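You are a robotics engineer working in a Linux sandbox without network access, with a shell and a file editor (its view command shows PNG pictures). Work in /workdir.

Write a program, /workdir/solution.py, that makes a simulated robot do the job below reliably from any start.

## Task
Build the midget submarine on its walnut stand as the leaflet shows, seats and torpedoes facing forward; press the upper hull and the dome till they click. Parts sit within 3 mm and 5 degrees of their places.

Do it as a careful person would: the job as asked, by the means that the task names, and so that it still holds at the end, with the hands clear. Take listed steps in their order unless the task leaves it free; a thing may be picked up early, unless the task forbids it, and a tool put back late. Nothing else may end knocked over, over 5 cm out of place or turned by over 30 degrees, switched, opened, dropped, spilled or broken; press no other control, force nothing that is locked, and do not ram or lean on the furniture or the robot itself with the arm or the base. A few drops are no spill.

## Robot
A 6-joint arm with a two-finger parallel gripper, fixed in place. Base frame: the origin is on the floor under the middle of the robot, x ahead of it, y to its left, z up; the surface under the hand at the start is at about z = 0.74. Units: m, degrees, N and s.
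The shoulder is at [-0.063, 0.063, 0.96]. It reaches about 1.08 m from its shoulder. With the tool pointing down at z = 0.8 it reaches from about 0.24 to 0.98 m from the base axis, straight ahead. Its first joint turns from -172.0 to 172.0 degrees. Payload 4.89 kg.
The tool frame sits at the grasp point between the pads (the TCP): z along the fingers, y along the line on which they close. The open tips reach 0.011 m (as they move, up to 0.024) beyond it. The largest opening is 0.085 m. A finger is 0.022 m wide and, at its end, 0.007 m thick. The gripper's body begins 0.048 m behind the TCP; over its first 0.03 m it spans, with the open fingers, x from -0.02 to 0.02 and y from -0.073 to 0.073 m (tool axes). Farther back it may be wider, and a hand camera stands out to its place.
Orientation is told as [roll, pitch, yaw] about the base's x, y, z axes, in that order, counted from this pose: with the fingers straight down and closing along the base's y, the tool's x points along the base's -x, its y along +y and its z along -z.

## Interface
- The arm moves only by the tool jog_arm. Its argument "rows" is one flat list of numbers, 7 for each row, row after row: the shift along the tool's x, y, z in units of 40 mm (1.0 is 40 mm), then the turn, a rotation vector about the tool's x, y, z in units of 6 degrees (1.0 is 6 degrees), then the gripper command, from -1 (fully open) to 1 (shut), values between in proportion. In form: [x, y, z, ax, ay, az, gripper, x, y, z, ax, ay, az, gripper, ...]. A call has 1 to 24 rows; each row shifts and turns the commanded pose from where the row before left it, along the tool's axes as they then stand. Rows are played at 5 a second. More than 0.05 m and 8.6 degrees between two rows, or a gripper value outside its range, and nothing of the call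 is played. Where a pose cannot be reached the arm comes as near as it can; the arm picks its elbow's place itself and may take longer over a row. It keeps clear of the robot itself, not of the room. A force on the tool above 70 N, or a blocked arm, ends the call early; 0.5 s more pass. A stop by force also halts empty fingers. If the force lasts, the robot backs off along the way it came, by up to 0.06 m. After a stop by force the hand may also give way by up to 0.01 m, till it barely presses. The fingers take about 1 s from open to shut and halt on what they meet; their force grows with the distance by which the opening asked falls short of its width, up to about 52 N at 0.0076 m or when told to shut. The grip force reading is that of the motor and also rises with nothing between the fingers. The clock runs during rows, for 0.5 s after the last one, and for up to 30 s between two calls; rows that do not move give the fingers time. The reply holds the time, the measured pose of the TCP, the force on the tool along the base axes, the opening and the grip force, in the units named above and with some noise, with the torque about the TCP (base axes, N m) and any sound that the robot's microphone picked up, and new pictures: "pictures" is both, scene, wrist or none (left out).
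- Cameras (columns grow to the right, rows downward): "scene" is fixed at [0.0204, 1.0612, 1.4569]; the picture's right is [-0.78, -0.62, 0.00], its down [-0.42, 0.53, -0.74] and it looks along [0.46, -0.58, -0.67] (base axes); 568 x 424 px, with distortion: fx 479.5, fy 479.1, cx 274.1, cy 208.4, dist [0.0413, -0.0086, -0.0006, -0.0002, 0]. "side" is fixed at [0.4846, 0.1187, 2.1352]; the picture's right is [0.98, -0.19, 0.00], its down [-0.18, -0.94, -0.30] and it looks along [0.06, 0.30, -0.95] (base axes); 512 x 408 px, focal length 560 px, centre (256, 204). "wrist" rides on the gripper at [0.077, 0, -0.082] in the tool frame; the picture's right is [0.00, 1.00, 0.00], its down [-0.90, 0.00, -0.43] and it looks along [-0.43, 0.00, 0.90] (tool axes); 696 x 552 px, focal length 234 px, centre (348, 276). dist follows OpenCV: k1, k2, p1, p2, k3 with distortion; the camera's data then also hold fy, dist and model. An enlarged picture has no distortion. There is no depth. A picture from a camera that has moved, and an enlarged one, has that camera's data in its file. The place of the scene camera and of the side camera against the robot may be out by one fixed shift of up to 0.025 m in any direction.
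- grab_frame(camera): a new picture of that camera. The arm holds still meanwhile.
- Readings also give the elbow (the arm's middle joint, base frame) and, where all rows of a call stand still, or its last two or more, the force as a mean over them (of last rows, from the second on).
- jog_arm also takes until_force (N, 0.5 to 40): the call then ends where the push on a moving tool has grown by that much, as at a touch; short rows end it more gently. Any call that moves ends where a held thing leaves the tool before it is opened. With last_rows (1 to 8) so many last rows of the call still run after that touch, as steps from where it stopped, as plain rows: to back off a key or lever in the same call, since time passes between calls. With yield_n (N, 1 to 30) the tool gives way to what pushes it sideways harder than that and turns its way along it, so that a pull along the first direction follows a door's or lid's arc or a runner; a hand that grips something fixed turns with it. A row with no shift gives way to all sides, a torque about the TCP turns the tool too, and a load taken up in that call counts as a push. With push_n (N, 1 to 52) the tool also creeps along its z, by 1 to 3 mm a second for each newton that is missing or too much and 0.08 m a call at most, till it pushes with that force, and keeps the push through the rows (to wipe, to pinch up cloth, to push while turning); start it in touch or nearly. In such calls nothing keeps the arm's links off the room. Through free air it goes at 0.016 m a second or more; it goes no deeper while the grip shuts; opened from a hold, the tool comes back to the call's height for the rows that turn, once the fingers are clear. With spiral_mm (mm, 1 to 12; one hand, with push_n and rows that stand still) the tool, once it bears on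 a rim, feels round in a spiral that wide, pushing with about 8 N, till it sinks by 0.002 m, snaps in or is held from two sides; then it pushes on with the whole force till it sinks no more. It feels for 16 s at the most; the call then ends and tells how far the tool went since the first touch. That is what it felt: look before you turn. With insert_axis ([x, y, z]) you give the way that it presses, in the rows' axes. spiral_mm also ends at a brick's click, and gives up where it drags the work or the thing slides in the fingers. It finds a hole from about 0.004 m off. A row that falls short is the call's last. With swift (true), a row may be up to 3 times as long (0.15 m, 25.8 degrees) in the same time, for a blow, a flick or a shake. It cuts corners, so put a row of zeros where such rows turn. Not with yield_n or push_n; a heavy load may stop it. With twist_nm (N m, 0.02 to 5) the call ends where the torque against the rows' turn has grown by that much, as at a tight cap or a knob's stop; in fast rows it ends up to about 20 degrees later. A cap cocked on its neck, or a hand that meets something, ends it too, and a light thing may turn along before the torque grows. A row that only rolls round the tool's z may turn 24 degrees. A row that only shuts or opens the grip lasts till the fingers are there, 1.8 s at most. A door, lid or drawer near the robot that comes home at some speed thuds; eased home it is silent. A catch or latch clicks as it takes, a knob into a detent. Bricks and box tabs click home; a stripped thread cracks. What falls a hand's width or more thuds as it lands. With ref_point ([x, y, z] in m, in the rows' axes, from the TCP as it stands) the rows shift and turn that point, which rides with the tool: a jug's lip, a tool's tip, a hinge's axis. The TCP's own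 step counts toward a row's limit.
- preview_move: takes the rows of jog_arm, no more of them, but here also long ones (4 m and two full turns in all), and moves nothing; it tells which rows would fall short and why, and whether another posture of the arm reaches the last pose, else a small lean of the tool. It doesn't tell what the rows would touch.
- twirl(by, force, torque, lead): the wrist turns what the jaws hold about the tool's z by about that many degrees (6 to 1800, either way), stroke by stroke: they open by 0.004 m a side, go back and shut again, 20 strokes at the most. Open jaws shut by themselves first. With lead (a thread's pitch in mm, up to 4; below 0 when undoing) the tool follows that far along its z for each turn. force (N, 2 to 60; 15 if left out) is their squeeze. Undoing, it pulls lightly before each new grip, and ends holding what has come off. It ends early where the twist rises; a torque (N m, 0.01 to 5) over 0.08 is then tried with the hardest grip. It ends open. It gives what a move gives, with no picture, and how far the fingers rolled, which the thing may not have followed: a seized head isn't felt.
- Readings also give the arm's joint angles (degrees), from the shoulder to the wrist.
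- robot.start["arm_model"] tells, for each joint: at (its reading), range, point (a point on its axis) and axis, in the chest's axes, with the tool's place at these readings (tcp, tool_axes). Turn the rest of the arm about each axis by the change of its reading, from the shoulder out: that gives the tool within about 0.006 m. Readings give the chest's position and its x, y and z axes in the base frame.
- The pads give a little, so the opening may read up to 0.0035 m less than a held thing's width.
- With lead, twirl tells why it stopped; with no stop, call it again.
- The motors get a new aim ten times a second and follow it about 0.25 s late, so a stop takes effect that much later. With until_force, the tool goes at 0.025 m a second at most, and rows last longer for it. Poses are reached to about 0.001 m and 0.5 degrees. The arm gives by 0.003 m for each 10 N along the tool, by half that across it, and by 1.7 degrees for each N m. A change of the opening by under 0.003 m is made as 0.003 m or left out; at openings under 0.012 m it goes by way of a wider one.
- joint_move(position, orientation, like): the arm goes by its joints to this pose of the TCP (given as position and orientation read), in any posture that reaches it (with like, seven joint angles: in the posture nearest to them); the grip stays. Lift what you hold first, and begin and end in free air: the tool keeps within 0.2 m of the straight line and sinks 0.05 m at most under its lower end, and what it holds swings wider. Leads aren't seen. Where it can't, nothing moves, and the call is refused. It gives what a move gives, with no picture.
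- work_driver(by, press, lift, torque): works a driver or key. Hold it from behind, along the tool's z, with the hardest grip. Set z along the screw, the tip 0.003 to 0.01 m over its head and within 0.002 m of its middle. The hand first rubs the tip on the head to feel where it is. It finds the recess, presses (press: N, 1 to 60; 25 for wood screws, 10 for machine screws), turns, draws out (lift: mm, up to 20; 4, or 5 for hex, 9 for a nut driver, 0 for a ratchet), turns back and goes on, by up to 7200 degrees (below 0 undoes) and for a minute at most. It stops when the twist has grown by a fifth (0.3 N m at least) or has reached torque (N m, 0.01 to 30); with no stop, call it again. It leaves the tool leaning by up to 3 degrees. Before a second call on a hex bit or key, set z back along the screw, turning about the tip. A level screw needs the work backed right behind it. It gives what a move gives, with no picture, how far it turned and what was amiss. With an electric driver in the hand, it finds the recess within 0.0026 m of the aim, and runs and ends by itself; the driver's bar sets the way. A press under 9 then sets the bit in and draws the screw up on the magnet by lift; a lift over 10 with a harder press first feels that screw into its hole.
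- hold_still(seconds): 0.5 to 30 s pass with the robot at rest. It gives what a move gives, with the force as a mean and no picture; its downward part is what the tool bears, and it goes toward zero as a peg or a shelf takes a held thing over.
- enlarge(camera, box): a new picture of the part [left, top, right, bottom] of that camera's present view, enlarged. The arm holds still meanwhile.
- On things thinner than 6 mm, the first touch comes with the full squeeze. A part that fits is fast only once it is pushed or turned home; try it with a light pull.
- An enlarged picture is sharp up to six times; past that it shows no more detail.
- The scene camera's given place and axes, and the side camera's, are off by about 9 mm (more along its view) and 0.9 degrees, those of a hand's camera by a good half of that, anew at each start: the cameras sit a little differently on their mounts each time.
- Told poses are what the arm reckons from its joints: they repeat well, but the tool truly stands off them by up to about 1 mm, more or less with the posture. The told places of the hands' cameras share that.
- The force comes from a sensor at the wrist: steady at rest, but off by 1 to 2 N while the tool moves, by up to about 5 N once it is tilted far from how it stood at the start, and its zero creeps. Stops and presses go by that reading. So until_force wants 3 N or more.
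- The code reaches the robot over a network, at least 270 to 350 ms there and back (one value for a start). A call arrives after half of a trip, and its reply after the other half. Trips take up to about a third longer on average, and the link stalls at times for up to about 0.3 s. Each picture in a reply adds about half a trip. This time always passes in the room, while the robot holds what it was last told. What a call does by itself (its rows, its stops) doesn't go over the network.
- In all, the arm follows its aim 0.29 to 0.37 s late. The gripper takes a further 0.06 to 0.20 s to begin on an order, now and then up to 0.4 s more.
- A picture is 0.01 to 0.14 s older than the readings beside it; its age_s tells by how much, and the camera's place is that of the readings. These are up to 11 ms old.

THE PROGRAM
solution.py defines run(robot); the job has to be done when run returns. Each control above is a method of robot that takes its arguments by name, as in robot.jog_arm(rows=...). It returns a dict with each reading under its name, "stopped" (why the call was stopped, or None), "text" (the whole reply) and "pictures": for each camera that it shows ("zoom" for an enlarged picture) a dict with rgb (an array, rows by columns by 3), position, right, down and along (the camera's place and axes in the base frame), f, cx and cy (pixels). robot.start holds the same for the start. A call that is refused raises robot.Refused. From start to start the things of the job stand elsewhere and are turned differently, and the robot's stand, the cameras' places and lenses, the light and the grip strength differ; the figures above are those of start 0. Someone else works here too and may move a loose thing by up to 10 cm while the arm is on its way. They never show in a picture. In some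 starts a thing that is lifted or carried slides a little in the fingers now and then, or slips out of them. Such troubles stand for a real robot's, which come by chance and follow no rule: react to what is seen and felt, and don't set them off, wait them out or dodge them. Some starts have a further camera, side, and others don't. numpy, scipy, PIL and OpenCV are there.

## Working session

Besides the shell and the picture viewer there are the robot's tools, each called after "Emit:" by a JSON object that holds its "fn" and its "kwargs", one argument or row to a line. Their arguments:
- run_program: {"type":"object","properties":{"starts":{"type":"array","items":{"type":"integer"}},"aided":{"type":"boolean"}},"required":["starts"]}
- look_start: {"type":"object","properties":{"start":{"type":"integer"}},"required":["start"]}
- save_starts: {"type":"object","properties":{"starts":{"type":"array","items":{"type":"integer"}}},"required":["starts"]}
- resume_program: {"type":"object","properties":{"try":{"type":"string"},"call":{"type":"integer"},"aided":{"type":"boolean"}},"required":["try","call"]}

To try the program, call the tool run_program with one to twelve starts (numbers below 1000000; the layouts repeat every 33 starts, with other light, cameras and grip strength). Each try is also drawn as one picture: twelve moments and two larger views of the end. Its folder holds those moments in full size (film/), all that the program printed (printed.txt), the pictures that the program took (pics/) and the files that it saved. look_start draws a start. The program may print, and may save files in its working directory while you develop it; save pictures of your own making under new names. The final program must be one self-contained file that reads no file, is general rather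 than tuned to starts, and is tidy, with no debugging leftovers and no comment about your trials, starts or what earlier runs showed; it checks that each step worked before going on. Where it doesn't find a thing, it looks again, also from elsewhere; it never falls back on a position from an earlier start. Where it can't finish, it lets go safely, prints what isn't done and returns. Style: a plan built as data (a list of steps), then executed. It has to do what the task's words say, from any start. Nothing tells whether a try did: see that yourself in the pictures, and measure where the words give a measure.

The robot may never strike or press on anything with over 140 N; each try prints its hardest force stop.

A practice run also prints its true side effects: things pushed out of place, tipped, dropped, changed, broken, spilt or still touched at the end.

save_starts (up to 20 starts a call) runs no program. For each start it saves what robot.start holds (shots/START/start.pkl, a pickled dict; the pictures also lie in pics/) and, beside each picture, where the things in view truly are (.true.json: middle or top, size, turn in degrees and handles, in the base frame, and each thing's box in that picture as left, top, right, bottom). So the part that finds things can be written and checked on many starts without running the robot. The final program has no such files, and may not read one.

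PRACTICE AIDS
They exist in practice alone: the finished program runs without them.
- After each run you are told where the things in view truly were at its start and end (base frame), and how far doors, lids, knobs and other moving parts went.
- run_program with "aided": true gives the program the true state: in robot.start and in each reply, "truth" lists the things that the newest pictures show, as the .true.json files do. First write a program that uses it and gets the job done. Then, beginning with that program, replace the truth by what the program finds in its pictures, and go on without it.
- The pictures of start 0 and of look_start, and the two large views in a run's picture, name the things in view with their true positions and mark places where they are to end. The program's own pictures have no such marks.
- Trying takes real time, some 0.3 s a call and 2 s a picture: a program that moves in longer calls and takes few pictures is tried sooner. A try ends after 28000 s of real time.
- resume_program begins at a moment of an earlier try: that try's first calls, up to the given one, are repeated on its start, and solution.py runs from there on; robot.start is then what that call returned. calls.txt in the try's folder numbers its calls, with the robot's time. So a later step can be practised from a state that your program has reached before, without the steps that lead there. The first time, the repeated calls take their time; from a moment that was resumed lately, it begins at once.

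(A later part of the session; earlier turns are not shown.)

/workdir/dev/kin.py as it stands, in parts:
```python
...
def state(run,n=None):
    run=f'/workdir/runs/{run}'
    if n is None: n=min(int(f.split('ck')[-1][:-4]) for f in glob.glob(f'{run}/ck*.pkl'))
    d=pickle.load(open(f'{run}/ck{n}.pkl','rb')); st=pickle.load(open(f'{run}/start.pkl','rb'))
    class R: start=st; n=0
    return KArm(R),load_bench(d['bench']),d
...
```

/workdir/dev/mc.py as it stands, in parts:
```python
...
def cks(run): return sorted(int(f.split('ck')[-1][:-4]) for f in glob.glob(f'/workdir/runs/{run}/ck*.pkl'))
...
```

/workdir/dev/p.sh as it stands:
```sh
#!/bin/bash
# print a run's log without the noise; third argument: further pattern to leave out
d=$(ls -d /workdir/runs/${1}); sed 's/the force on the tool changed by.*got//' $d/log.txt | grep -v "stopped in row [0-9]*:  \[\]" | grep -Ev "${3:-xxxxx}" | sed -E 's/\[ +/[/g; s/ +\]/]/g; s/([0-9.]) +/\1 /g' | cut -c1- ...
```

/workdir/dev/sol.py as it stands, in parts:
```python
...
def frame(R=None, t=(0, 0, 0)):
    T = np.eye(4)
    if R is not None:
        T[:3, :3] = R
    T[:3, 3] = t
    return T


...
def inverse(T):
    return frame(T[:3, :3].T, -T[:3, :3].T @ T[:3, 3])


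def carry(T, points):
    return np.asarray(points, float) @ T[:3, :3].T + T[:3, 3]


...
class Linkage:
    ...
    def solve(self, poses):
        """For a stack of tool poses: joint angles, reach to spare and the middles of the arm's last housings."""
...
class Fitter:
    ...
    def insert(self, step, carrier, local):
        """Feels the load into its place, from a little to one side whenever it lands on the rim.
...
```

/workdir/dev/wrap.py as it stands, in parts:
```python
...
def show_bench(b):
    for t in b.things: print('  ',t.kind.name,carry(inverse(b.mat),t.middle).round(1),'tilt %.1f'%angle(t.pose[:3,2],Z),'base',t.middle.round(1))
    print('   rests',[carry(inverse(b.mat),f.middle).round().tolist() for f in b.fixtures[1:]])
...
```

Emit:
{"fn": "run_program", "kwargs": {
  "starts": [3311,3315,3316,3318,3319,3320,3321,3324]
}}

```text
start 3311: the program ran to its end; ended at 3196 s after 1334 calls; force stops 0; side effects: none; picture: runs/030_start3311/film.png
truly, at the start (base frame, m): lower hull middle [0.27, 0.6, 0.77], turned -45.0 degrees; blue electric motor middle [0.416, 0.765, 0.764], turned 10.0 degrees; green diesel engine middle [0.37, 0.786, 0.764], turned 36.0 degrees; cream bulkhead middle [0.412, 0.829, 0.766], turned -45.0 degrees; crew seat middle [0.271, 0.912, 0.751], turned -67.0 degrees; red battery bank middle [0.38, 0.672, 0.762], turned -21.0 degrees; cream bulkhead middle [0.362, 0.878, 0.766], turned -45.0 degrees; crew seat middle [0.347, 0.954, 0.758], turned 172.0 degrees; red battery bank middle [0.272, 0.757, 0.762], turned 82.0 degrees; conning tower middle [0.637, 0.321, 0.769], turned -45.0 degrees; silver periscope middle [0.744, 0.39, 0.785], turned -45.0 degrees; black air mast middle [0.677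, 0.469, 0.772], turned 138.0 degrees; bow casing middle [0.682, 0.36, 0.756], turned -45.0 degrees; tail fin middle [0.823, 0.372, 0.767], turned -157.0 degrees; ring propeller middle [0.47, 0.466, 0.764], turned 30.0 degrees; red-nosed torpedo middle [0.513, 0.727, 0.765], turned -45.0 degrees
truly, at the end (base frame, m): lower hull middle [0.509, 0.574, 0.807], turned -45.0 degrees; blue electric motor middle [0.465, 0.619, 0.823], turned 135.0 degrees; green diesel engine middle [0.488, 0.596, 0.823], turned -45.0 degrees; cream bulkhead middle [0.505, 0.579, 0.825], turned -45.0 degrees; crew seat middle [0.516, 0.567, 0.823], turned -45.0 degrees; red battery bank middle [0.559, 0.524, 0.822], turned -45.0 degrees; cream bulkhead middle [0.545, 0.538, 0.825], turned -45.0 degrees; crew seat middle [0.534, 0.55, 0.823], turned -45.0 degrees; red battery bank middle [0.581, 0.502, 0.821], turned 135.0 degrees; conning tower middle [0.522, 0.561, 0.867], turned -45.0 degrees; silver periscope middle [0.541, 0.542, 0.901], turned -44.0 degrees; black air mast middle [0.502, 0.582, 0.888], turned -41.0 degrees; bow casing middle [0.58, 0.503, 0.855], turned -45.0 degrees; tail fin middle [0.419, 0.664, 0.856], turned -45.0 degrees; ring propeller middle [0.393, 0.69, 0.818], turned -45.0 degrees; red-nosed torpedo middle [0.488, 0.528, 0.806], turned -45.0 degrees

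start 3315: the program ran to its end; ended at 1616 s after 643 calls; force stops 0; side effects: none; picture: runs/030_start3315/film.png
truly, at the start (base frame, m): lower hull middle [0.341, 0.6, 0.77], turned -45.0 degrees; blue electric motor middle [0.416, 0.934, 0.764], turned 174.0 degrees; green diesel engine middle [0.46, 0.676, 0.764], turned -97.0 degrees; cream bulkhead middle [0.482, 0.829, 0.766], turned -45.0 degrees; crew seat middle [0.64, 0.616, 0.764], turned -117.0 degrees; red battery bank middle [0.474, 0.733, 0.762], turned -42.0 degrees; cream bulkhead middle [0.433, 0.878, 0.766], turned -45.0 degrees; crew seat middle [0.417, 0.774, 0.764], turned -96.0 degrees; red battery bank middle [0.36, 0.721, 0.762], turned 118.0 degrees; conning tower middle [0.735, 0.328, 0.769], turned 32.0 degrees; silver periscope middle [0.815, 0.39, 0.785], turned -45.0 degrees; black air mast middle [0.865, 0.445, 0.772], turned -112.0 degrees; bow casing middle [0.681, 0.436, 0.756], turned 83.0 degrees; tail fin middle [0.768, 0.43, 0.767], turned -119.0 degrees; ring propeller middle [0.814, 0.343, 0.764], turned 59.0 degrees; red-nosed torpedo middle [0.584, 0.727, 0.765], turned -45.0 degrees
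truly, at the end (base frame, m): lower hull middle [0.58, 0.577, 0.807], turned -45.0 degrees; blue electric motor middle [0.535, 0.621, 0.823], turned 135.0 degrees; green diesel engine middle [0.559, 0.598, 0.823], turned -45.0 degrees; cream bulkhead middle [0.455, 0.505, 0.752], turned -131.0 degrees; crew seat middle [0.587, 0.57, 0.823], turned -45.0 degrees; red battery bank middle [0.631, 0.526, 0.822], turned -45.0 degrees; cream bulkhead middle [0.433, 0.878, 0.766], turned -45.0 degrees; crew seat middle [0.605, 0.552, 0.823], turned -45.0 degrees; red battery bank middle [0.653, 0.505, 0.821], turned 135.0 degrees; conning tower middle [0.735, 0.328, 0.769], turned 32.0 degrees; silver periscope middle [0.815, 0.39, 0.785], turned -45.0 degrees; black air mast middle [0.865, 0.445, 0.772], turned -112.0 degrees; bow casing middle [0.681, 0.436, 0.756], turned 83.0 degrees; tail fin middle [0.768, 0.43, 0.767], turned -119.0 degrees; ring propeller middle [0.814, 0.343, 0.764], turned 59.0 degrees; red-nosed torpedo middle [0.584, 0.727, 0.765], turned -45.0 degrees

start 3316: the program ran to its end; ended at 1979 s after 870 calls; force stops 0; side effects: none; picture: runs/030_start3316/film.png
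truly, at the start (base frame, m): lower hull middle [0.175, 0.559, 0.77], turned -43.0 degrees; blue electric motor middle [0.363, 0.421, 0.764], turned -79.0 degrees; green diesel engine middle [0.315, 0.642, 0.764], turned 81.0 degrees; cream bulkhead middle [0.412, 0.687, 0.766], turned -45.0 degrees; crew seat middle [0.322, 0.33, 0.764], turned 97.0 degrees; red battery bank middle [0.241, 0.692, 0.762], turned 139.0 degrees; cream bulkhead middle [0.362, 0.737, 0.766], turned -45.0 degrees; crew seat middle [0.441, 0.747, 0.751], turned 29.0 degrees; red battery bank middle [0.371, 0.701, 0.762], turned 50.0 degrees; conning tower middle [0.751, 0.191, 0.769], turned 132.0 degrees; silver periscope middle [0.744, 0.249, 0.785], turned -45.0 degrees; black air mast middle [0.602, 0.256, 0.772], turned 135.0 degrees; bow casing middle [0.675, 0.269, 0.756], turned 157.0 degrees; tail fin middle [0.672, 0.108, 0.767], turned 161.0 degrees; ring propeller middle [0.721, 0.31, 0.764], turned 0.0 degrees; red-nosed torpedo middle [0.513, 0.586, 0.765], turned -45.0 degrees
truly, at the end (base frame, m): lower hull middle [0.51, 0.436, 0.807], turned -45.0 degrees; blue electric motor middle [0.465, 0.48, 0.823], turned -45.0 degrees; green diesel engine middle [0.488, 0.458, 0.823], turned 135.0 degrees; cream bulkhead middle [0.412, 0.687, 0.766], turned -45.0 degrees; crew seat middle [0.525, 0.375, 0.781], turned 130.0 degrees; red battery bank middle [0.582, 0.365, 0.821], turned 135.0 degrees; cream bulkhead middle [0.362, 0.737, 0.766], turned -45.0 degrees; crew seat middle [0.441, 0.747, 0.751], turned 29.0 degrees; red battery bank middle [0.56, 0.387, 0.822], turned -45.0 degrees; conning tower middle [0.751, 0.191, 0.769], turned 132.0 degrees; silver periscope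 middle [0.744, 0.249, 0.785], turned -45.0 degrees; black air mast middle [0.603, 0.256, 0.772], turned 135.0 degrees; bow casing middle [0.675, 0.269, 0.756], turned 157.0 degrees; tail fin middle [0.673, 0.108, 0.767], turned 161.0 degrees; ring propeller middle [0.721, 0.31, 0.764], turned 0.0 degrees; red-nosed torpedo middle [0.513, 0.586, 0.765], turned -45.0 degrees

start 3318: the program ran to its end; ended at 1494 s after 589 calls; force stops 0; side effects: none; picture: runs/030_start3318/film.png
truly, at the start (base frame, m): lower hull middle [0.305, 0.494, 0.77], turned -45.0 degrees; blue electric motor middle [0.355, 0.602, 0.764], turned -45.0 degrees; green diesel engine middle [0.419, 0.587, 0.764], turned -76.0 degrees; cream bulkhead middle [0.447, 0.723, 0.766], turned -45.0 degrees; crew seat middle [0.298, 0.629, 0.764], turned 57.0 degrees; red battery bank middle [0.341, 0.83, 0.753], turned -119.0 degrees; cream bulkhead middle [0.397, 0.772, 0.766], turned -45.0 degrees; crew seat middle [0.391, 0.65, 0.764], turned 2.0 degrees; red battery bank middle [0.331, 0.738, 0.762], turned 78.0 degrees; conning tower middle [0.889, 0.27, 0.769], turned -133.0 degrees; silver periscope middle [0.779, 0.284, 0.785], turned -45.0 degrees; black air mast middle [0.711, 0.224, 0.772], turned -5.0 degrees; bow casing middle [0.713, 0.353, 0.756], turned 21.0 degrees; tail fin middle [0.721, 0.153, 0.767], turned 116.0 degrees; ring propeller middle [0.733, 0.253, 0.764], turned -132.0 degrees; red-nosed torpedo middle [0.549, 0.621, 0.765], turned -45.0 degrees
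truly, at the end (base frame, m): lower hull middle [0.544, 0.47, 0.807], turned -45.0 degrees; blue electric motor middle [0.499, 0.515, 0.823], turned -45.0 degrees; green diesel engine middle [0.522, 0.491, 0.823], turned -45.0 degrees; cream bulkhead middle [0.306, 0.63, 0.752], turned -145.0 degrees; crew seat middle [0.568, 0.446, 0.823], turned -45.0 degrees; red battery bank middle [0.616, 0.398, 0.821], turned -45.0 degrees; cream bulkhead middle [0.398, 0.772, 0.766], turned -45.0 degrees; crew seat middle [0.551, 0.463, 0.823], turned -45.0 degrees; red battery bank middle [0.594, 0.42, 0.822], turned 135.0 degrees; conning tower middle [0.889, 0.27, 0.769], turned -133.0 degrees; silver periscope middle [0.779, 0.284, 0.785], turned -45.0 degrees; black air mast middle [0.711, 0.224, 0.772], turned -5.0 degrees; bow casing middle [0.713, 0.353, 0.756], turned 21.0 degrees; tail fin middle [0.721, 0.154, 0.767], turned 116.0 degrees; ring propeller middle [0.733, 0.253, 0.764], turned -132.0 degrees; red-nosed torpedo middle [0.549, 0.621, 0.765], turned -45.0 degrees

start 3319: the program ran to its end; ended at 2150 s after 895 calls; force stops 0; side effects: none; picture: runs/030_start3319/film.png
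truly, at the start (base frame, m): lower hull middle [0.376, 0.494, 0.77], turned -45.0 degrees; blue electric motor middle [0.325, 0.673, 0.764], turned -130.0 degrees; green diesel engine middle [0.408, 0.688, 0.764], turned -162.0 degrees; cream bulkhead middle [0.518, 0.723, 0.766], turned -45.0 degrees; crew seat middle [0.384, 0.735, 0.764], turned 32.0 degrees; red battery bank middle [0.524, 0.785, 0.753], turned -35.0 degrees; cream bulkhead middle [0.468, 0.772, 0.766], turned -45.0 degrees; crew seat middle [0.479, 0.592, 0.764], turned 109.0 degrees; red battery bank middle [0.532, 0.647, 0.762], turned -64.0 degrees; conning tower middle [0.765, 0.37, 0.769], turned 49.0 degrees; silver periscope middle [0.85, 0.284, 0.785], turned -45.0 degrees; black air mast middle [0.878, 0.374, 0.772], turned 68.0 degrees; bow casing middle [0.888, 0.193, 0.756], turned 139.0 degrees; tail fin middle [0.973, 0.255, 0.761], turned -8.0 degrees; ring propeller middle [0.938, 0.301, 0.764], turned 132.0 degrees; red-nosed torpedo middle [0.619, 0.621, 0.765], turned -45.0 degrees
truly, at the end (base frame, m): lower hull middle [0.617, 0.47, 0.812], turned -44.0 degrees; blue electric motor middle [0.571, 0.514, 0.824], turned -44.0 degrees; green diesel engine middle [0.595, 0.491, 0.826], turned 135.0 degrees; cream bulkhead middle [0.611, 0.474, 0.829], turned -45.0 degrees; crew seat middle [0.641, 0.445, 0.83], turned -45.0 degrees; red battery bank middle [0.689, 0.399, 0.832], turned -45.0 degrees; cream bulkhead middle [0.505, 0.546, 0.761], turned -45.0 degrees; crew seat middle [0.623, 0.463, 0.828], turned -44.0 degrees; red battery bank middle [0.667, 0.42, 0.83], turned -45.0 degrees; conning tower middle [0.765, 0.37, 0.769], turned 49.0 degrees; silver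 periscope middle [0.85, 0.284, 0.785], turned -45.0 degrees; black air mast middle [0.878, 0.374, 0.772], turned 68.0 degrees; bow casing middle [0.889, 0.193, 0.756], turned 138.0 degrees; tail fin middle [0.974, 0.256, 0.761], turned -7.0 degrees; ring propeller middle [0.938, 0.301, 0.764], turned 132.0 degrees; red-nosed torpedo middle [0.619, 0.621, 0.765], turned -45.0 degrees

start 3320: the program ran to its end; ended at 2600 s after 1149 calls; force stops 0; side effects: none; picture: runs/030_start3320/film.png
truly, at the start (base frame, m): lower hull middle [0.199, 0.529, 0.77], turned -45.0 degrees; blue electric motor middle [0.283, 0.587, 0.764], turned 19.0 degrees; green diesel engine middle [0.313, 0.635, 0.764], turned 80.0 degrees; cream bulkhead middle [0.341, 0.758, 0.766], turned -45.0 degrees; crew seat middle [0.352, 0.692, 0.764], turned 94.0 degrees; red battery bank middle [0.146, 0.72, 0.762], turned -76.0 degrees; cream bulkhead middle [0.291, 0.808, 0.766], turned -45.0 degrees; crew seat middle [0.209, 0.704, 0.764], turned -8.0 degrees; red battery bank middle [0.232, 0.872, 0.753], turned 51.0 degrees; conning tower middle [0.563, 0.351, 0.769], turned -127.0 degrees; silver periscope middle [0.673, 0.32, 0.785], turned -45.0 degrees; black air mast middle [0.59, 0.234, 0.772], turned -96.0 degrees; bow casing middle [0.67, 0.161, 0.749], turned -142.0 degrees; tail fin middle [0.649, 0.366, 0.767], turned 24.0 degrees; ring propeller middle [0.554, 0.257, 0.764], turned 154.0 degrees; red-nosed torpedo middle [0.443, 0.656, 0.765], turned -45.0 degrees
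truly, at the end (base frame, m): lower hull middle [0.437, 0.506, 0.807], turned -45.0 degrees; blue electric motor middle [0.393, 0.55, 0.823], turned 135.0 degrees; green diesel engine middle [0.416, 0.527, 0.823], turned 135.0 degrees; cream bulkhead middle [0.433, 0.51, 0.825], turned -45.0 degrees; crew seat middle [0.444, 0.499, 0.823], turned -45.0 degrees; red battery bank middle [0.488, 0.455, 0.822], turned -45.0 degrees; cream bulkhead middle [0.474, 0.469, 0.825], turned -45.0 degrees; crew seat middle [0.463, 0.481, 0.823], turned -45.0 degrees; red battery bank middle [0.51, 0.434, 0.821], turned -45.0 degrees; conning tower middle [0.563, 0.351, 0.769], turned -127.0 degrees; silver periscope middle [0.673, 0.32, 0.785], turned -45.0 degrees; black air mast middle [0.591, 0.234, 0.772], turned -96.0 degrees; bow casing middle [0.67, 0.161, 0.749], turned -142.0 degrees; tail fin middle [0.347, 0.595, 0.856], turned -45.0 degrees; ring propeller middle [0.554, 0.257, 0.764], turned 154.0 degrees; red-nosed torpedo middle [0.443, 0.657, 0.765], turned -45.0 degrees

start 3321: the program ran to its end; ended at 3457 s after 1333 calls; force stops 0; side effects: sub upper on the floor; picture: runs/030_start3321/film.png
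truly, at the start (base frame, m): lower hull middle [0.376, 0.494, 0.77], turned -45.0 degrees; blue electric motor middle [0.414, 0.819, 0.758], turned -150.0 degrees; green diesel engine middle [0.514, 0.588, 0.764], turned 26.0 degrees; cream bulkhead middle [0.518, 0.723, 0.766], turned -45.0 degrees; crew seat middle [0.387, 0.692, 0.764], turned -96.0 degrees; red battery bank middle [0.408, 0.74, 0.762], turned -155.0 degrees; cream bulkhead middle [0.468, 0.772, 0.766], turned -45.0 degrees; crew seat middle [0.453, 0.689, 0.764], turned -134.0 degrees; red battery bank middle [0.31, 0.728, 0.754], turned -45.0 degrees; conning tower middle [0.66, 0.206, 0.769], turned -63.0 degrees; silver periscope middle [0.85, 0.284, 0.785], turned -45.0 degrees; black air mast middle [0.755, 0.256, 0.772], turned 87.0 degrees; bow casing middle [0.799, 0.116, 0.756], turned -45.0 degrees; tail fin middle [0.774, 0.202, 0.767], turned -115.0 degrees; ring propeller middle [0.74, 0.103, 0.764], turned -145.0 degrees; red-nosed torpedo middle [0.619, 0.621, 0.765], turned -45.0 degrees
truly, at the end (base frame, m): lower hull middle [0.614, 0.47, 0.807], turned -45.0 degrees; blue electric motor middle [0.569, 0.515, 0.823], turned 135.0 degrees; green diesel engine middle [0.592, 0.491, 0.823], turned -45.0 degrees; cream bulkhead middle [0.609, 0.475, 0.825], turned -45.0 degrees; crew seat middle [0.638, 0.446, 0.823], turned -45.0 degrees; red battery bank middle [0.664, 0.42, 0.822], turned 135.0 degrees; cream bulkhead middle [0.65, 0.434, 0.825], turned -45.0 degrees; crew seat middle [0.621, 0.464, 0.823], turned -45.0 degrees; red battery bank middle [0.686, 0.398, 0.821], turned -45.0 degrees; conning tower middle [0.661, 0.206, 0.769], turned -63.0 degrees; silver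 periscope middle [0.85, 0.285, 0.785], turned -45.0 degrees; black air mast middle [0.755, 0.256, 0.772], turned 87.0 degrees; bow casing middle [0.799, 0.116, 0.756], turned -45.0 degrees; tail fin middle [0.774, 0.203, 0.767], turned -114.0 degrees; ring propeller middle [0.741, 0.103, 0.764], turned -145.0 degrees; red-nosed torpedo middle [0.62, 0.622, 0.765], turned -44.0 degrees

start 3324: the program ran to its end; ended at 2546 s after 1098 calls; force stops 0; side effects: none; picture: runs/030_start3324/film.png
truly, at the start (base frame, m): lower hull middle [0.235, 0.494, 0.77], turned -45.0 degrees; blue electric motor middle [0.303, 0.566, 0.764], turned -177.0 degrees; green diesel engine middle [0.243, 0.639, 0.764], turned -133.0 degrees; cream bulkhead middle [0.376, 0.723, 0.766], turned -45.0 degrees; crew seat middle [0.438, 0.608, 0.764], turned -58.0 degrees; red battery bank middle [0.357, 0.593, 0.762], turned -35.0 degrees; cream bulkhead middle [0.327, 0.772, 0.766], turned -45.0 degrees; crew seat middle [0.214, 0.687, 0.764], turned -77.0 degrees; red battery bank middle [0.273, 0.679, 0.762], turned -10.0 degrees; conning tower middle [0.65, 0.157, 0.769], turned 126.0 degrees; silver periscope middle [0.709, 0.284, 0.785], turned -45.0 degrees; black air mast middle [0.759, 0.298, 0.772], turned -76.0 degrees; bow casing middle [0.637, 0.305, 0.756], turned -160.0 degrees; tail fin middle [0.836, 0.239, 0.745], turned 54.0 degrees; ring propeller middle [0.607, 0.435, 0.764], turned -135.0 degrees; red-nosed torpedo middle [0.478, 0.621, 0.765], turned -45.0 degrees
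truly, at the end (base frame, m): lower hull middle [0.474, 0.471, 0.807], turned -45.0 degrees; blue electric motor middle [0.43, 0.516, 0.823], turned 135.0 degrees; green diesel engine middle [0.454, 0.492, 0.823], turned -45.0 degrees; cream bulkhead middle [0.47, 0.476, 0.825], turned -45.0 degrees; crew seat middle [0.482, 0.464, 0.823], turned -45.0 degrees; red battery bank middle [0.524, 0.421, 0.822], turned -45.0 degrees; cream bulkhead middle [0.511, 0.435, 0.825], turned -45.0 degrees; crew seat middle [0.499, 0.446, 0.823], turned -45.0 degrees; red battery bank middle [0.547, 0.399, 0.821], turned -45.0 degrees; conning tower middle [0.488, 0.458, 0.867], turned -45.0 degrees; silver periscope middle [0.507, 0.438, 0.901], turned -46.0 degrees; black air mast middle [0.468, 0.478, 0.888], turned -77.0 degrees; bow casing middle [0.546, 0.4, 0.855], turned -45.0 degrees; tail fin middle [0.384, 0.561, 0.856], turned -46.0 degrees; ring propeller middle [0.359, 0.586, 0.818], turned 135.0 degrees; red-nosed torpedo middle [0.455, 0.424, 0.806], turned -45.0 degrees
```

```bash
cd /workdir; cat > dev/q.sh <<'E'
#!/bin/bash
# just the troubles of a run
/workdir/dev/p.sh $1 ${2:-130} "^    (sight|measure|align|square|load|held|SLID)|checkpoint|^  (in|press|seated|rocked|RESULT|force)|^TAKE.*final 1|ODD|^   #" | sed -E 's/ tip .*#/ #/'
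E
chmod +x dev/q.sh; for r in 3315 3316 3318; do echo "== $r"; dev/q.sh 030_start$r; done
```

```text
== 3315
  stock taken t=120 cpu=63
lower hull: it slipped out of the fingers
    seek lower hull 0.85 [-192. -111. 21.] tilt 0
  stock taken t=270 cpu=86
TAKE engine final 0 cost 7.1 w 35.2 open 45/45 tilt 28>30 #195 t=412
DROP seat at [3. 48. 139.] #307
aft seat: it slipped out of the fingers
    seek seat 0.68 [4. 56. 85.] tilt 0
  stock taken t=783 cpu=157
DROP bulkhead at [-172. 106. 141.] #418
aft bulkhead: it slipped out of the fingers
    seek bulkhead 0.64 [-196. 115. 2.] tilt 89
  stock taken t=1025 cpu=191
TAKE bulkhead final 0 cost 18.9 w 31.9 open 42/42 tilt 0>0 #477 t=1085
TAKE bulkhead final 0 cost 8.0 w 39.0 open 49/49 tilt 29>29 #496 t=1149
TAKE bulkhead final 0 cost 8.0 w 39.0 open 49/49 tilt 29>29 #524 t=1238
TAKE bulkhead final 0 cost 8.5 w 39.0 open 49/49 tilt 29>29 #551 t=1325
TAKE bulkhead final 0 cost 8.5 w 39.0 open 49/49 tilt 44>14 #577 t=1404
TAKE bulkhead final 0 cost 11.8 w 39.0 open 49/49 tilt 29>29 #605 t=1493
TAKE bulkhead final 0 cost 9.9 w 39.0 open 49/49 tilt 0>44 #632 t=1574
Not done: aft bulkhead, fore bulkhead, upper hull, tail fin, bow casing, conning tower, air mast, periscope, dome, propeller, port
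== 3316
  stock taken t=123 cpu=68
DROP nameplate at [112. -52. 60.] #76
nameplate: it slipped out of the fingers
    seek nameplate 0.79 [150. -65. 12.] tilt 0
  stock taken t=249 cpu=85
DROP battery at [-26. 63. 138.] #235
aft battery: it slipped out of the fingers
    seek battery 0.93 [13. 128. 13.] tilt 0
  stock taken t=612 cpu=131
DROP battery at [-207. 35. 138.] #321
fore battery: it slipped out of the fingers
    seek battery 0.97 [-237. 42. 13.] tilt 0
  stock taken t=801 cpu=161
aft seat: the seat is not where it was
    seek seat 0.75 [-4. -138. 14.] tilt 0
  stock taken t=987 cpu=193
DROP seat at [1. 22. 139.] #465
aft seat: it slipped out of the fingers
    seek seat 0.46 [46. 9. 30.] tilt 90
  stock taken t=1143 cpu=241
aft seat: there is no way to hold it
  stock taken t=1290 cpu=275
aft seat: the nameplate has left its place
  stock taken t=1396 cpu=292
aft seat: there is no way to hold it
  stock taken t=1615 cpu=325
aft seat: there is no way to hold it
  stock taken t=1740 cpu=351
aft seat: there is no way to hold it
    seek seat 0.45 [46. 9. 31.] tilt 89
  stock taken t=1915 cpu=407
aft seat: there is no way to hold it
Not done: aft seat, fore seat, aft bulkhead, fore bulkhead, upper hull, tail fin, bow casing, conning tower, air mast, periscope, 
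== 3318
  stock taken t=117 cpu=63
TAKE battery final 0 cost 10.8 w 27.2 open 37/37 tilt 29>60 #222 t=500
DROP seat at [-42. 26. 139.] #291
fore seat: it slipped out of the fingers
    seek seat 0.73 [-11. -72. 10.] tilt 151
  stock taken t=751 cpu=137
TAKE seat final 0 cost 14.1 w 25.2 open 35/35 tilt 31>30 #350 t=795
DROP bulkhead at [-95. 77. 141.] #398
aft bulkhead: it slipped out of the fingers
    seek bulkhead 0.68 [-147. -16. 2.] tilt 89
  stock taken t=1011 cpu=187
TAKE bulkhead final 0 cost 2.7 w 36.1 open 46/-1 tilt 0>-1 #462 t=1066
TAKE bulkhead final 0 cost 1.0 w 39.0 open 49/-1 tilt 0>-1 #481 t=1132
TAKE bulkhead final 0 cost 1.3 w 39.0 open 49/-1 tilt 0>-1 #500 t=1197
TAKE bulkhead final 0 cost 1.3 w 39.0 open 49/-1 tilt 0>-1 #520 t=1263
TAKE bulkhead final 0 cost 1.4 w 39.0 open 49/-1 tilt 0>-1 #538 t=1321
TAKE bulkhead final 0 cost 1.5 w 39.0 open 49/-1 tilt 0>-1 #557 t=1385
TAKE bulkhead final 0 cost 1.2 w 39.0 open 49/-1 tilt 0>-1 #577 t=1447
Not done: aft bulkhead, fore bulkhead, upper hull, tail fin, bow casing, conning tower, air mast, periscope, dome, propeller, port
```

```bash
cd /workdir; for r in 3319 3320 3321 3311 3324; do echo "== $r"; dev/q.sh 030_start$r 110 | grep -v "stock taken"; done
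```

```text
== 3319
DROP nameplate at [150. -65. 61.] #69
nameplate: it slipped out of the fingers
    seek nameplate 0.79 [148. -65. 13.] tilt 0
TAKE battery final 0 cost 14.9 w 27.2 open 37/37 tilt 0>0 #263 t=573
TAKE battery final 0 cost 9.5 w 27.2 open 37/37 tilt 44>44 #283 t=630
DROP bulkhead at [-120. 89. 141.] #408
fore bulkhead: it slipped out of the fingers
    seek bulkhead None
    seek bulkhead 0.48 [390. -107. 22.] tilt 18
    seek tail fin 0.59 [398. 145. 9.] tilt 20
    seek air mast 0.48 [245. 159. 22.] tilt 0
fore bulkhead: the bulkhead is not where it was
    seek bulkhead 0.38 [-385. -140. 13.] tilt 17
    seek bulkhead None
    seek bulkhead 0.26 [64. 37. 48.] tilt 84
    seek bulkhead 0.30 [-139. 26. 50.] tilt 55
    seek bulkhead 0.24 [80. 46. 54.] tilt 123
    seek bulkhead 0.17 [-67. 34. 51.] tilt 35
TAKE bulkhead final 0 cost 6.0 w 32.8 open 43/-1 tilt 53>-1 #679 t=1679
fore bulkhead: the fingers met something on their way
fore bulkhead: the stand is not where it should be
    seek bulkhead 0.22 [-103. 19. 3.] tilt 91
fore bulkhead: the stand is not where it should be
    seek torpedo 0.57 [112. 151. 15.] tilt 0
    seek bulkhead 0.41 [389. -159. 21.] tilt 97
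fore bulkhead: the stand is not where it should be
    seek bulkhead 0.13 [-385. -128. 14.] tilt 16
fore bulkhead: the stand is not where it should be
    seek bulkhead None
fore bulkhead: the stand is not where it should be
Not done: fore bulkhead, upper hull, tail fin, bow casing, conning tower, air mast, periscope, dome, propeller
== 3320
DROP nameplate at [150. -65. 60.] #69
nameplate: it slipped out of the fingers
    seek nameplate 0.76 [149. -65. 12.] tilt 0
nameplate: it slipped out of the fingers
    seek nameplate 0.81 [149. -64. 12.] tilt 0
DROP motor at [-175. -11. 115.] #254
motor: it slipped out of the fingers
    seek motor 0.79 [-140. 9. 13.] tilt 88
TAKE motor final 0 cost 14.6 w 23.2 open 33/33 tilt 0>14 #315 t=657
TAKE motor final 0 cost 12.4 w 23.2 open 33/33 tilt 63>44 #334 t=715
TAKE battery final 0 cost 14.9 w 27.2 open 37/37 tilt 0>0 #432 t=970
TAKE battery final 0 cost 9.6 w 27.2 open 37/37 tilt 44>45 #450 t=1026
DROP battery at [61. 31. 138.] #469
fore battery: it slipped out of the fingers
    seek battery 0.83 [36. 25. 84.] tilt 0
DROP seat at [-141. 30. 139.] #582
fore seat: it slipped out of the fingers
    seek seat 0.71 [-160. -4. 15.] tilt 1
upper hull: it slipped out of the fingers
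    seek upper hull 0.59 [190. -131. 17.] tilt 0
bow casing: stopped in row 17: the arm was blocked (forearm on something outside); the commanded pose is now t
bow casing: stopped in row 18: the arm was blocked (forearm on something outside); the commanded pose is now t
bow casing: stopped in row 13: the arm was blocked (forearm on something outside); the commanded pose is now t
bow casing: stopped in row 18: the arm was blocked (forearm on something outside); the commanded pose is now t
bow casing: stopped in row 3: the arm was blocked; the commanded pose is now the measured one
bow casing: stopped in row 13: the arm was blocked (forearm on something outside); the commanded pose is now t
bow casing: stopped in row 3: the arm was blocked (forearm on something outside); the commanded pose is now th
bow casing: stopped in row 13: the arm was blocked (forearm on something outside); the commanded pose is now t
Not done: bow casing, conning tower, air mast, periscope, dome, propeller, port torpedo, starboard torpedo.
== 3321
TAKE engine final 0 cost 7.3 w 25.2 open 35/35 tilt 29>30 #159 t=358
DROP battery at [-0. 26. 135.] #230
fore battery: it slipped out of the fingers
    seek battery 0.80 [19. 47. 85.] tilt 89
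TAKE battery final 0 cost 9.7 w 25.2 open 35/35 tilt 0>0 #290 t=681
DROP seat at [-17. 43. 139.] #341
aft seat: it slipped out of the fingers
    seek seat 0.78 [-7. 197. 3.] tilt 89
TAKE seat final 0 cost 15.7 w 21.1 open 31/31 tilt 0>0 #403 t=954
TAKE seat final 0 cost 10.4 w 21.1 open 31/31 tilt 44>45 #422 t=1016
upper hull: the upper hull is not where it was
    seek upper hull None
    seek upper hull 0.68 [250. -189. 15.] tilt 20
DROP upper hull at [218. -160. 149.] #661
upper hull: it slipped out of the fingers
    seek upper hull 0.10 [361. -229. 150.] tilt 99
    seek upper hull 0.38 [19. -248. 35.] tilt 48
    seek upper hull 0.36 [227. -232. 155.] tilt 82
    seek upper hull 0.44 [-289. -230. 135.] tilt 80
upper hull: the upper hull is not where it was
    seek upper hull None
    seek upper hull 0.21 [-393. -226. 174.] tilt 104
    seek upper hull 0.36 [372. -230. 156.] tilt 82
    seek upper hull 0.31 [-194. -244. 153.] tilt 94
    seek upper hull 0.10 [-374. -243. 155.] tilt 86
upper hull: the upper hull is not where it was
    seek upper hull None
    seek upper hull None
upper hull: the upper hull is not in sight
    seek upper hull None
    seek upper hull 0.25 [214. -235. 138.] tilt 85
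    seek upper hull 0.12 [448. -220. 153.] tilt 76
    seek upper hull None
upper hull: the upper hull is not in sight
    seek upper hull 0.29 [397. -232. 149.] tilt 99
    seek upper hull None
    seek upper hull 0.43 [111. 117. 166.] tilt 92
    seek torpedo 0.63 [-112. 151. 14.] tilt 0
    seek upper hull None
upper hull: the upper hull is not in sight
    seek upper hull None
    seek upper hull 0.19 [390. -227. 133.] tilt 94
    seek upper hull None
upper hull: the upper hull is not in sight
Not done: upper hull, tail fin, bow casing, conning tower, air mast, periscope, dome, propeller, port torpedo,
== 3311
    seek periscope 0.40 [290. 75. 35.] tilt 0
DROP nameplate at [113. -52. 60.] #74
nameplate: it slipped out of the fingers
    seek nameplate 0.77 [143. -63. 11.] tilt 14
DROP lower hull at [-100. -36. 96.] #157
lower hull: it slipped out of the fingers
    seek lower hull 0.70 [-125. -47. 24.] tilt 8
    seek battery 0.73 [-169. 25. 12.] tilt 179
    seek propeller 0.81 [177. -98. 14.] tilt 0
DROP motor at [-139. 74. 140.] #252
motor: it slipped out of the fingers
    seek battery 0.96 [-172. 16. 14.] tilt 0
    seek motor 0.71 [-165. 60. 12.] tilt 90
TAKE motor final 0 cost 0.0 w 25.2 open 35/-1 tilt 0>-1 #315 t=676
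TAKE seat final 0 cost 12.3 w 25.2 open 35/35 tilt 15>14 #447 t=1035
DROP seat at [-24. -48. 140.] #471
aft seat: it slipped out of the fingers
    seek seat 0.67 [41. -50. 10.] tilt 88
TAKE seat final 0 cost 12.3 w 25.2 open 35/35 tilt 15>16 #528 t=1243
aft seat: it slipped out of the fingers
    seek seat 0.68 [-46. -97. 11.] tilt 88
aft seat: the fingers did not close on it
    seek seat 0.66 [-41. -95. 11.] tilt 88
TAKE seat final 0 cost 8.8 w 21.1 open 31/31 tilt 18>45 #709 t=1687
DROP seat at [-12. -40. 139.] #729
fore seat: it slipped out of the fingers
    seek seat 0.64 [-2. -36. 18.] tilt 52
TAKE seat final 0 cost 12.4 w 21.1 open 26/31 tilt 54>14 #791 t=1885
DROP air mast at [24. 49. 197.] #1027
air mast: it slipped out of the fingers
    seek air mast 0.72 [-34. 128. 6.] tilt 82
TAKE air mast final 0 cost 4.4 w 44.4 open 54/-1 tilt 8>-1 #1088 t=2580
DROP torpedo at [78. 130. 160.] #1225
port torpedo: it slipped out of the fingers
    seek torpedo 0.67 [91. 114. 9.] tilt 0
The submarine is built.
== 3324
DROP lower hull at [-38. 15. 95.] #98
lower hull: it slipped out of the fingers
lower hull: the stand is not in sight
    seek lower hull 0.74 [-60. 2. 46.] tilt 11
    seek motor 0.87 [-206. -44. 15.] tilt 0
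    seek dome 0.96 [179. -190. 5.] tilt 35
DROP motor at [-205. -44. 140.] #226
motor: it slipped out of the fingers
    seek motor 0.89 [-206. -44. 14.] tilt 0
    seek seat 0.72 [-131. 113. 15.] tilt 1
    seek propeller 0.82 [112. 110. 15.] tilt 1
motor: the nameplate has left its place
    seek seat 0.68 [-130. 113. 14.] tilt 0
    seek bulkhead 0.71 [-255. 150. 15.] tilt 0
DROP battery at [-99. 43. 138.] #433
aft battery: it slipped out of the fingers
    seek battery 0.93 [-122. 44. 85.] tilt 0
    seek air mast 0.70 [316. 120. 22.] tilt 0
    seek periscope 0.52 [290. 75. 35.] tilt 0
DROP battery at [50. 41. 138.] #521
fore battery: it slipped out of the fingers
    seek battery 0.66 [27. 42. 78.] tilt 140
TAKE tail fin final 0 cost 15.7 w 28.0 open 38/38 tilt 4>3 #755 t=1712
DROP conning tower at [169. -9. 169.] #834
conning tower: it slipped out of the fingers
    seek conning tower 0.92 [176. -10. 19.] tilt 0
The submarine is built.
```

```bash
cd /workdir; dev/p.sh 030_start3320 260 "^    (sight|measure|align|square|load|held)" | awk '/before bow casing/{p=1} p' | head -12; cd dev; cat > /tmp/t.py <<'E'
import sys; sys.path.insert(0,'/workdir/dev')
from kin import *
import mc
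run='030_start3320'; n=[n for n in mc.cks(run) if len(state(run,n)[2]['extra'])==12][0]; arm,bench,d=state(run,n); print(n); show_bench(bench); print(bench.mat)
E
python /tmp/t.py
```

```text
== checkpoint 838 before bow casing t=1951 cpu=336 mem=534
TAKE bow casing final 1 cost 8.8 w 61.7 open 72/68 tilt 59>29 tip [0. -7.8 1.4] axis [-1. -0. -0.] #847 t=1975
   #848 jog_arm t=1987.8 {} 24 [684.1 146.4 813.6] [32.5, -9.4, 67.3] F [-1.7, -0.9, 1.2] M [0.04, -0.28, -0.13] op 0.072 0.0 | stopped in row 17: the arm was blocked (forearm on something outside); the commanded pose is now the measured one [] 
   #848 ODD ['the forearm leant on something, up to 18 N', 'stops so far: 1'] ['the forearm leant on something, up to 18 N', 'stops so far', 'stopped in row 17']
bow casing: stopped in row 17: the arm was blocked (forearm on something outside); the commanded pose is now the measured one
   #849 ODD ['the forearm leant on something, up to 16 N', 'stops so far: 1'] ['the forearm leant on something, up to 16 N', 'stops so far']
   #851 ODD ['stops so far: 1'] ['stops so far']
   #853 ODD ['stops so far: 1'] ['stops so far']
   #855 ODD ['stops so far: 1'] ['stops so far']
   #858 ODD ['stops so far: 1'] ['stops so far']
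   #861 ODD ['stops so far: 1'] ['stops so far']
   #864 ODD ['stops so far: 1'] ['stops so far']
838
   stand [-1.5 31.9 22.9] tilt 0.0 base [436.8 494.7 772.7]
   torpedo [-111.8  150.4   14.7] tilt 0.1 base [442.6 656.4 764.6]
   torpedo [112.5 150.2  15.4] tilt 0.8 base [601.  497.7 765.3]
   conning tower [189.5  19.4  19.1] tilt 0.2 base [562.9 350.7 769. ]
   propeller [249.9 -53.5  14. ] tilt 0.2 base [554.  256.4 763.9]
   bow casing [400.8 -39.1  -0.9] tilt 88.0 base [670.9 159.9 748.9]
   dome [359.8 175.   10.2] tilt 0.6 base [793.3 340.2 760.1]
   air mast [291.9 -43.5  22.1] tilt 1.0 base [590.8 233.8 772. ]
   periscope [289.6  75.1  35. ] tilt 0.2 base [673.  319.3 784.8]
   nameplate [ -1.3 -12.3  31. ] tilt 0.0 base [405.6 463.3 780.9]
   lower hull [-9.  40.4 57.5] tilt 0.0 base [437.5 506.  807.3]
   motor [-72.3  40.1  73.5] tilt 0.0 base [392.5 550.6 823.4]
   engine [-39.2  40.2  73.8] tilt 0.0 base [416.  527.3 823.7]
   battery [61.8 40.7 72.3] tilt 0.0 base [487.8 456.1 822.2]
   battery [92.6 41.1 72.2] tilt 0.0 base [509.7 434.6 822. ]
   seat [ 0.3 40.4 73.1] tilt 0.0 base [444.  499.4 823. ]
   seat [25.7 40.6 73.2] tilt 0.0 base [462.1 481.6 823.1]
   bulkhead [-15.7  40.3  74.7] tilt 0.0 base [432.7 510.7 824.6]
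   bulkhead [42.2 40.8 74.7] tilt 0.0 base [473.9 470.1 824.6]
   upper hull [-1.4 40.3 87.9] tilt 0.0 base [442.8 500.6 837.8]
   tail fin [-136.1   40.   106. ] tilt 0.0 base [347.4 595.6 855.9]
   rests [[50.0, 294.0, 141.0], [152.0, -68.0, 4.0], [292.0, 77.0, 7.0], [346.0, 77.0, 7.0], [281.0, 127.0, 6.0], [-150.0, 140.0, 7.0], [-62.0, 140.0, 7.0], [74.0, 141.0, 7.0], [164.0, 140.0, 7.0], [-324.0, 153.0, 7.0], [-254.0, 153.0, 6.0], [282.0, 158.0, 6.0], [-234.0, -121.0, 6.0], [-124.0, -121.0, 4.0], [-234.0, -99.0, 6.0], [-124.0, -99.0, 4.0], [73.0, 153.0, 7.0]]
[[  0.71   0.71   0.   415.25]
 [ -0.71   0.71   0.   471.08]
 [  0.     0.     1.   749.88]
 [  0.     0.     0.     1.  ]]
```

View /workdir/runs/030_start3320/film.png

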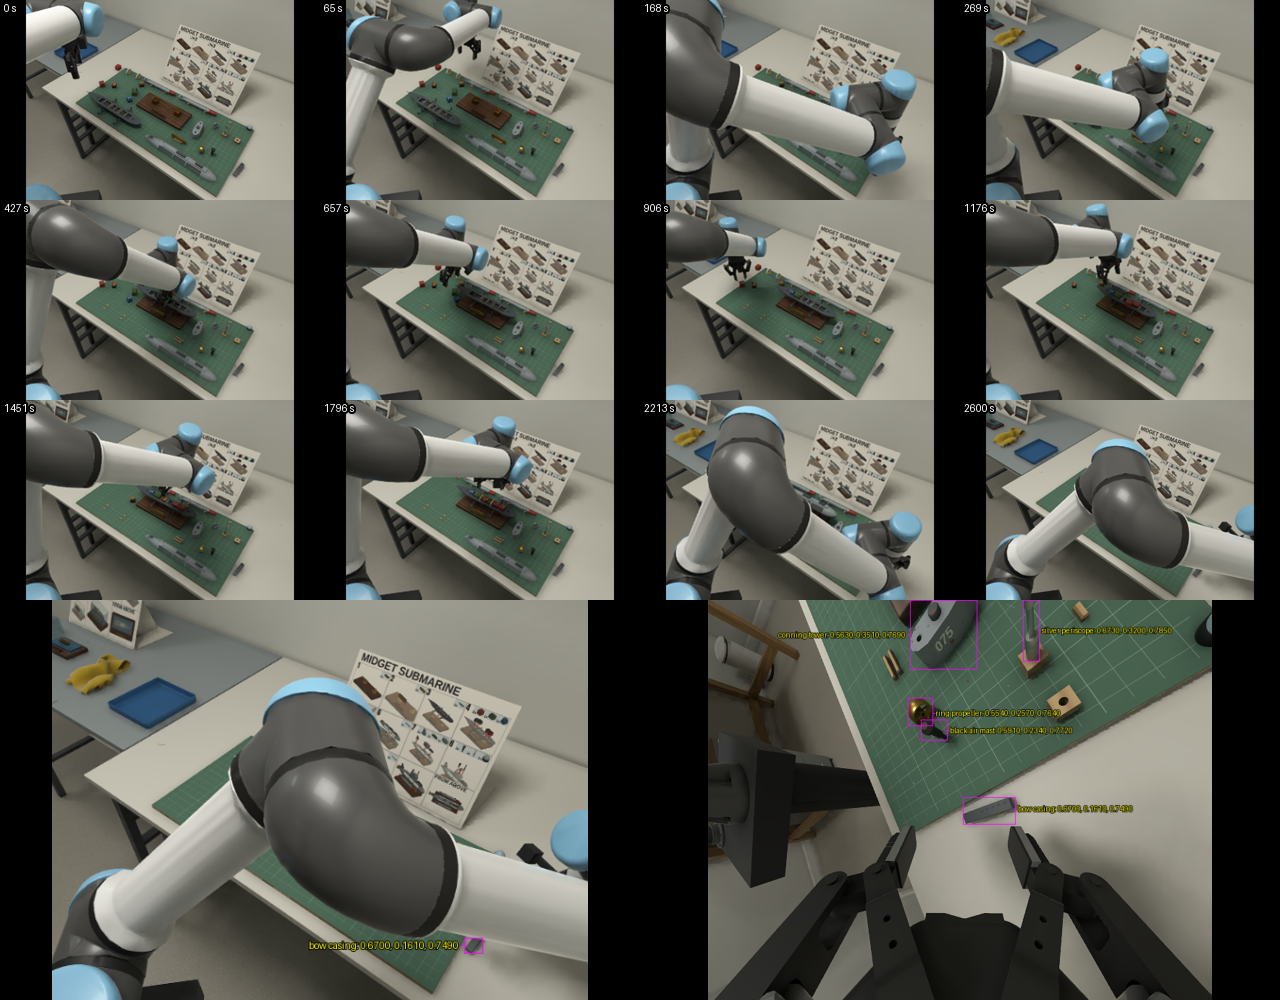

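```bash
cd /workdir; ls runs/030_start3320/ runs/030_start3320/film runs/030_start3320/pics | grep -v "^ck\|zoom" | head -40; dev/p.sh 030_start3320 220 "^    (sight|measure|align|square|load|held)|ODD ..stops" | awk '/before bow casing/{p=1} p' | grep "#" | cut -c1-230 | head -40; cat > /tmp/t.py <<'E'
import sys; sys.path.insert(0,'/workdir/dev')
from kin import *
arm,bench,d=state('030_start3320',838)
P=frame(Rotation.from_euler('xyz',[32.5,-9.4,67.3],degrees=True).as_matrix()@DOWN,(684.1,146.4,813.6))
a,s,h=arm.linkage.solve(P[None]); print(a,s,h,carry(inverse(bench.mat),h[0]),sep='\n'); print(vars(arm.linkage))
E
python /tmp/t.py
```

```text
runs/030_start3320/:
calls.txt
film
film.png
fits.pkl
log.txt
pics
printed.txt
shots.pkl
solution.py
start.pkl

runs/030_start3320/film:
00_0s.png
01_65s.png
02_168s.png
03_269s.png
04_427s.png
05_657s.png
06_906s.png
07_1176s.png
08_1451s.png
09_1796s.png
10_2213s.png
11_2600s.png

runs/030_start3320/pics:
000_scene.json
000_scene.png
000_side.json
000_side.png
000_wrist.json
000_wrist.png
TAKE bow casing final 1 cost 8.8 w 61.7 open 72/68 tilt 59>29 tip [0. -7.8 1.4] axis [-1. -0. -0.] #847 t=1975
   #848 jog_arm t=1987.8 {} 24 [684.1 146.4 813.6] [32.5, -9.4, 67.3] F [-1.7, -0.9, 1.2] M [0.04, -0.28, -0.13] op 0.072 0.0 | stopped in row 17: the arm was blocked (forearm on something outside); the commanded pose is
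   #848 ODD ['the forearm leant on something, up to 18 N', 'stops so far: 1'] ['the forearm leant on something, up to 18 N', 'stops so far', 'stopped in row 17']
   #849 ODD ['the forearm leant on something, up to 16 N', 'stops so far: 1'] ['the forearm leant on something, up to 16 N', 'stops so far']
TAKE bow casing final 1 cost 8.8 w 61.7 open 72/68 tilt 59>29 tip [0. -7.8 1.4] axis [-1. -0. -0.] #907 t=2102
   #908 jog_arm t=2113.5 {} 24 [672.3 156.3 813.8] [34.0, -7.6, 64.4] F [-1.8, -1.4, 0.8] M [0.13, -0.28, -0.17] op 0.072 0.0 | stopped in row 18: the arm was blocked (forearm on something outside); the commanded pose is
   #908 ODD ['the forearm leant on something, up to 73 N', 'hardest press of base, trunk or arm so far: 73 N', 'stops so far: 2'] ['the forearm leant on something, up to 73 N', 'hardest press of base, trunk or arm so far
   #909 ODD ['hardest press of base, trunk or arm so far: 73 N', 'stops so far: 2'] ['hardest press of base, trunk or arm so far', 'stops so far']
   #911 ODD ['hardest press of base, trunk or arm so far: 73 N', 'stops so far: 2'] ['hardest press of base, trunk or arm so far', 'stops so far']
   #913 ODD ['hardest press of base, trunk or arm so far: 73 N', 'stops so far: 2'] ['hardest press of base, trunk or arm so far', 'stops so far']
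   #915 ODD ['hardest press of base, trunk or arm so far: 73 N', 'stops so far: 2'] ['hardest press of base, trunk or arm so far', 'stops so far']
   #916 ODD ['hardest press of base, trunk or arm so far: 73 N', 'stops so far: 2'] ['hardest press of base, trunk or arm so far', 'stops so far']
   #919 ODD ['hardest press of base, trunk or arm so far: 73 N', 'stops so far: 2'] ['hardest press of base, trunk or arm so far', 'stops so far']
   #922 ODD ['hardest press of base, trunk or arm so far: 73 N', 'stops so far: 2'] ['hardest press of base, trunk or arm so far', 'stops so far']
   #925 ODD ['hardest press of base, trunk or arm so far: 73 N', 'stops so far: 2'] ['hardest press of base, trunk or arm so far', 'stops so far']
   #928 ODD ['hardest press of base, trunk or arm so far: 73 N', 'stops so far: 2'] ['hardest press of base, trunk or arm so far', 'stops so far']
   #931 ODD ['hardest press of base, trunk or arm so far: 73 N', 'stops so far: 2'] ['hardest press of base, trunk or arm so far', 'stops so far']
   #934 ODD ['hardest press of base, trunk or arm so far: 73 N', 'stops so far: 2'] ['hardest press of base, trunk or arm so far', 'stops so far']
   #937 ODD ['hardest press of base, trunk or arm so far: 73 N', 'stops so far: 2'] ['hardest press of base, trunk or arm so far', 'stops so far']
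   #940 ODD ['hardest press of base, trunk or arm so far: 73 N', 'stops so far: 2'] ['hardest press of base, trunk or arm so far', 'stops so far']
   #943 ODD ['hardest press of base, trunk or arm so far: 73 N', 'stops so far: 2'] ['hardest press of base, trunk or arm so far', 'stops so far']
   #946 ODD ['hardest press of base, trunk or arm so far: 73 N', 'stops so far: 2'] ['hardest press of base, trunk or arm so far', 'stops so far']
   #948 ODD ['hardest press of base, trunk or arm so far: 73 N', 'stops so far: 2'] ['hardest press of base, trunk or arm so far', 'stops so far']
   #950 ODD ['hardest press of base, trunk or arm so far: 73 N', 'stops so far: 2'] ['hardest press of base, trunk or arm so far', 'stops so far']
   #952 ODD ['hardest press of base, trunk or arm so far: 73 N', 'stops so far: 2'] ['hardest press of base, trunk or arm so far', 'stops so far']
   #954 ODD ['hardest press of base, trunk or arm so far: 73 N', 'stops so far: 2'] ['hardest press of base, trunk or arm so far', 'stops so far']
   #956 ODD ['hardest press of base, trunk or arm so far: 73 N', 'stops so far: 2'] ['hardest press of base, trunk or arm so far', 'stops so far']
   #958 ODD ['hardest press of base, trunk or arm so far: 73 N', 'stops so far: 2'] ['hardest press of base, trunk or arm so far', 'stops so far']
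   #960 ODD ['hardest press of base, trunk or arm so far: 73 N', 'stops so far: 2'] ['hardest press of base, trunk or arm so far', 'stops so far']
   #962 ODD ['hardest press of base, trunk or arm so far: 73 N', 'stops so far: 2'] ['hardest press of base, trunk or arm so far', 'stops so far']
   #964 ODD ['hardest press of base, trunk or arm so far: 73 N', 'stops so far: 2'] ['hardest press of base, trunk or arm so far', 'stops so far']
   #966 ODD ['hardest press of base, trunk or arm so far: 73 N', 'stops so far: 2'] ['hardest press of base, trunk or arm so far', 'stops so far']
TAKE bow casing final 1 cost 8.8 w 61.7 open 72/68 tilt 59>30 tip [0. -7.8 1.4] axis [-1. -0. -0.] #967 t=2223
   #968 jog_arm t=2234.5 {} 21 [676.1 156.5 814.9] [-27.8, 20.1, -84.0] F [-0.9, -1.4, 0.7] M [0.15, -0.17, -0.14] op 0.072 0.1 | stopped in row 13: the arm was blocked (forearm on something outside); the commanded pose 
   #968 ODD ['the forearm leant on something, up to 33 N', 'hardest press of base, trunk or arm so far: 73 N', 'stops so far: 3'] ['the forearm leant on something, up to 33 N', 'hardest press of base, trunk or arm so far
   #969 ODD ['hardest press of base, trunk or arm so far: 73 N', 'stops so far: 3'] ['hardest press of base, trunk or arm so far', 'stops so far']
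   #971 ODD ['hardest press of base, trunk or arm so far: 73 N', 'stops so far: 3'] ['hardest press of base, trunk or arm so far', 'stops so far']
   #973 ODD ['hardest press of base, trunk or arm so far: 73 N', 'stops so far: 3'] ['hardest press of base, trunk or arm so far', 'stops so far']
   #975 ODD ['hardest press of base, trunk or arm so far: 73 N', 'stops so far: 3'] ['hardest press of base, trunk or arm so far', 'stops so far']
   #978 ODD ['hardest press of base, trunk or arm so far: 73 N', 'stops so far: 3'] ['hardest press of base, trunk or arm so far', 'stops so far']
[[ -5.41  44.4   76.18  91.02  73.07 -79.95]]
[173.67]
[[[ 791.21   65.45 1015.01]
  [ 704.62   73.65 1064.35]
  [ 692.62  -53.14 1064.35]
  [ 598.35  -44.22 1120.33]
  [ 504.08  -35.29 1176.3 ]]]
[[ 552.68  -20.68  265.12]
 [ 485.69  -76.15  314.47]
 [ 566.9  -174.25  314.47]
 [ 493.97 -234.64  370.44]
 [ 421.03 -295.03  426.42]]
{'limits': array([[-170.,  170.],
       [ -95.,  112.],
       [   2.,  164.],
       [ -66.,  273.],
       [-170.,  170.],
       [-175.,  175.]]), 'shoulder': array([ 60. ,   0. , 960.2]), 'side': np.float64(134.05352), 'upper': np.float64(424.989418158882), 'fore': np.float64(391.98598568081553), 'wrist': np.float64(100.00305), 'hand': np.float64(242.05496)}
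```

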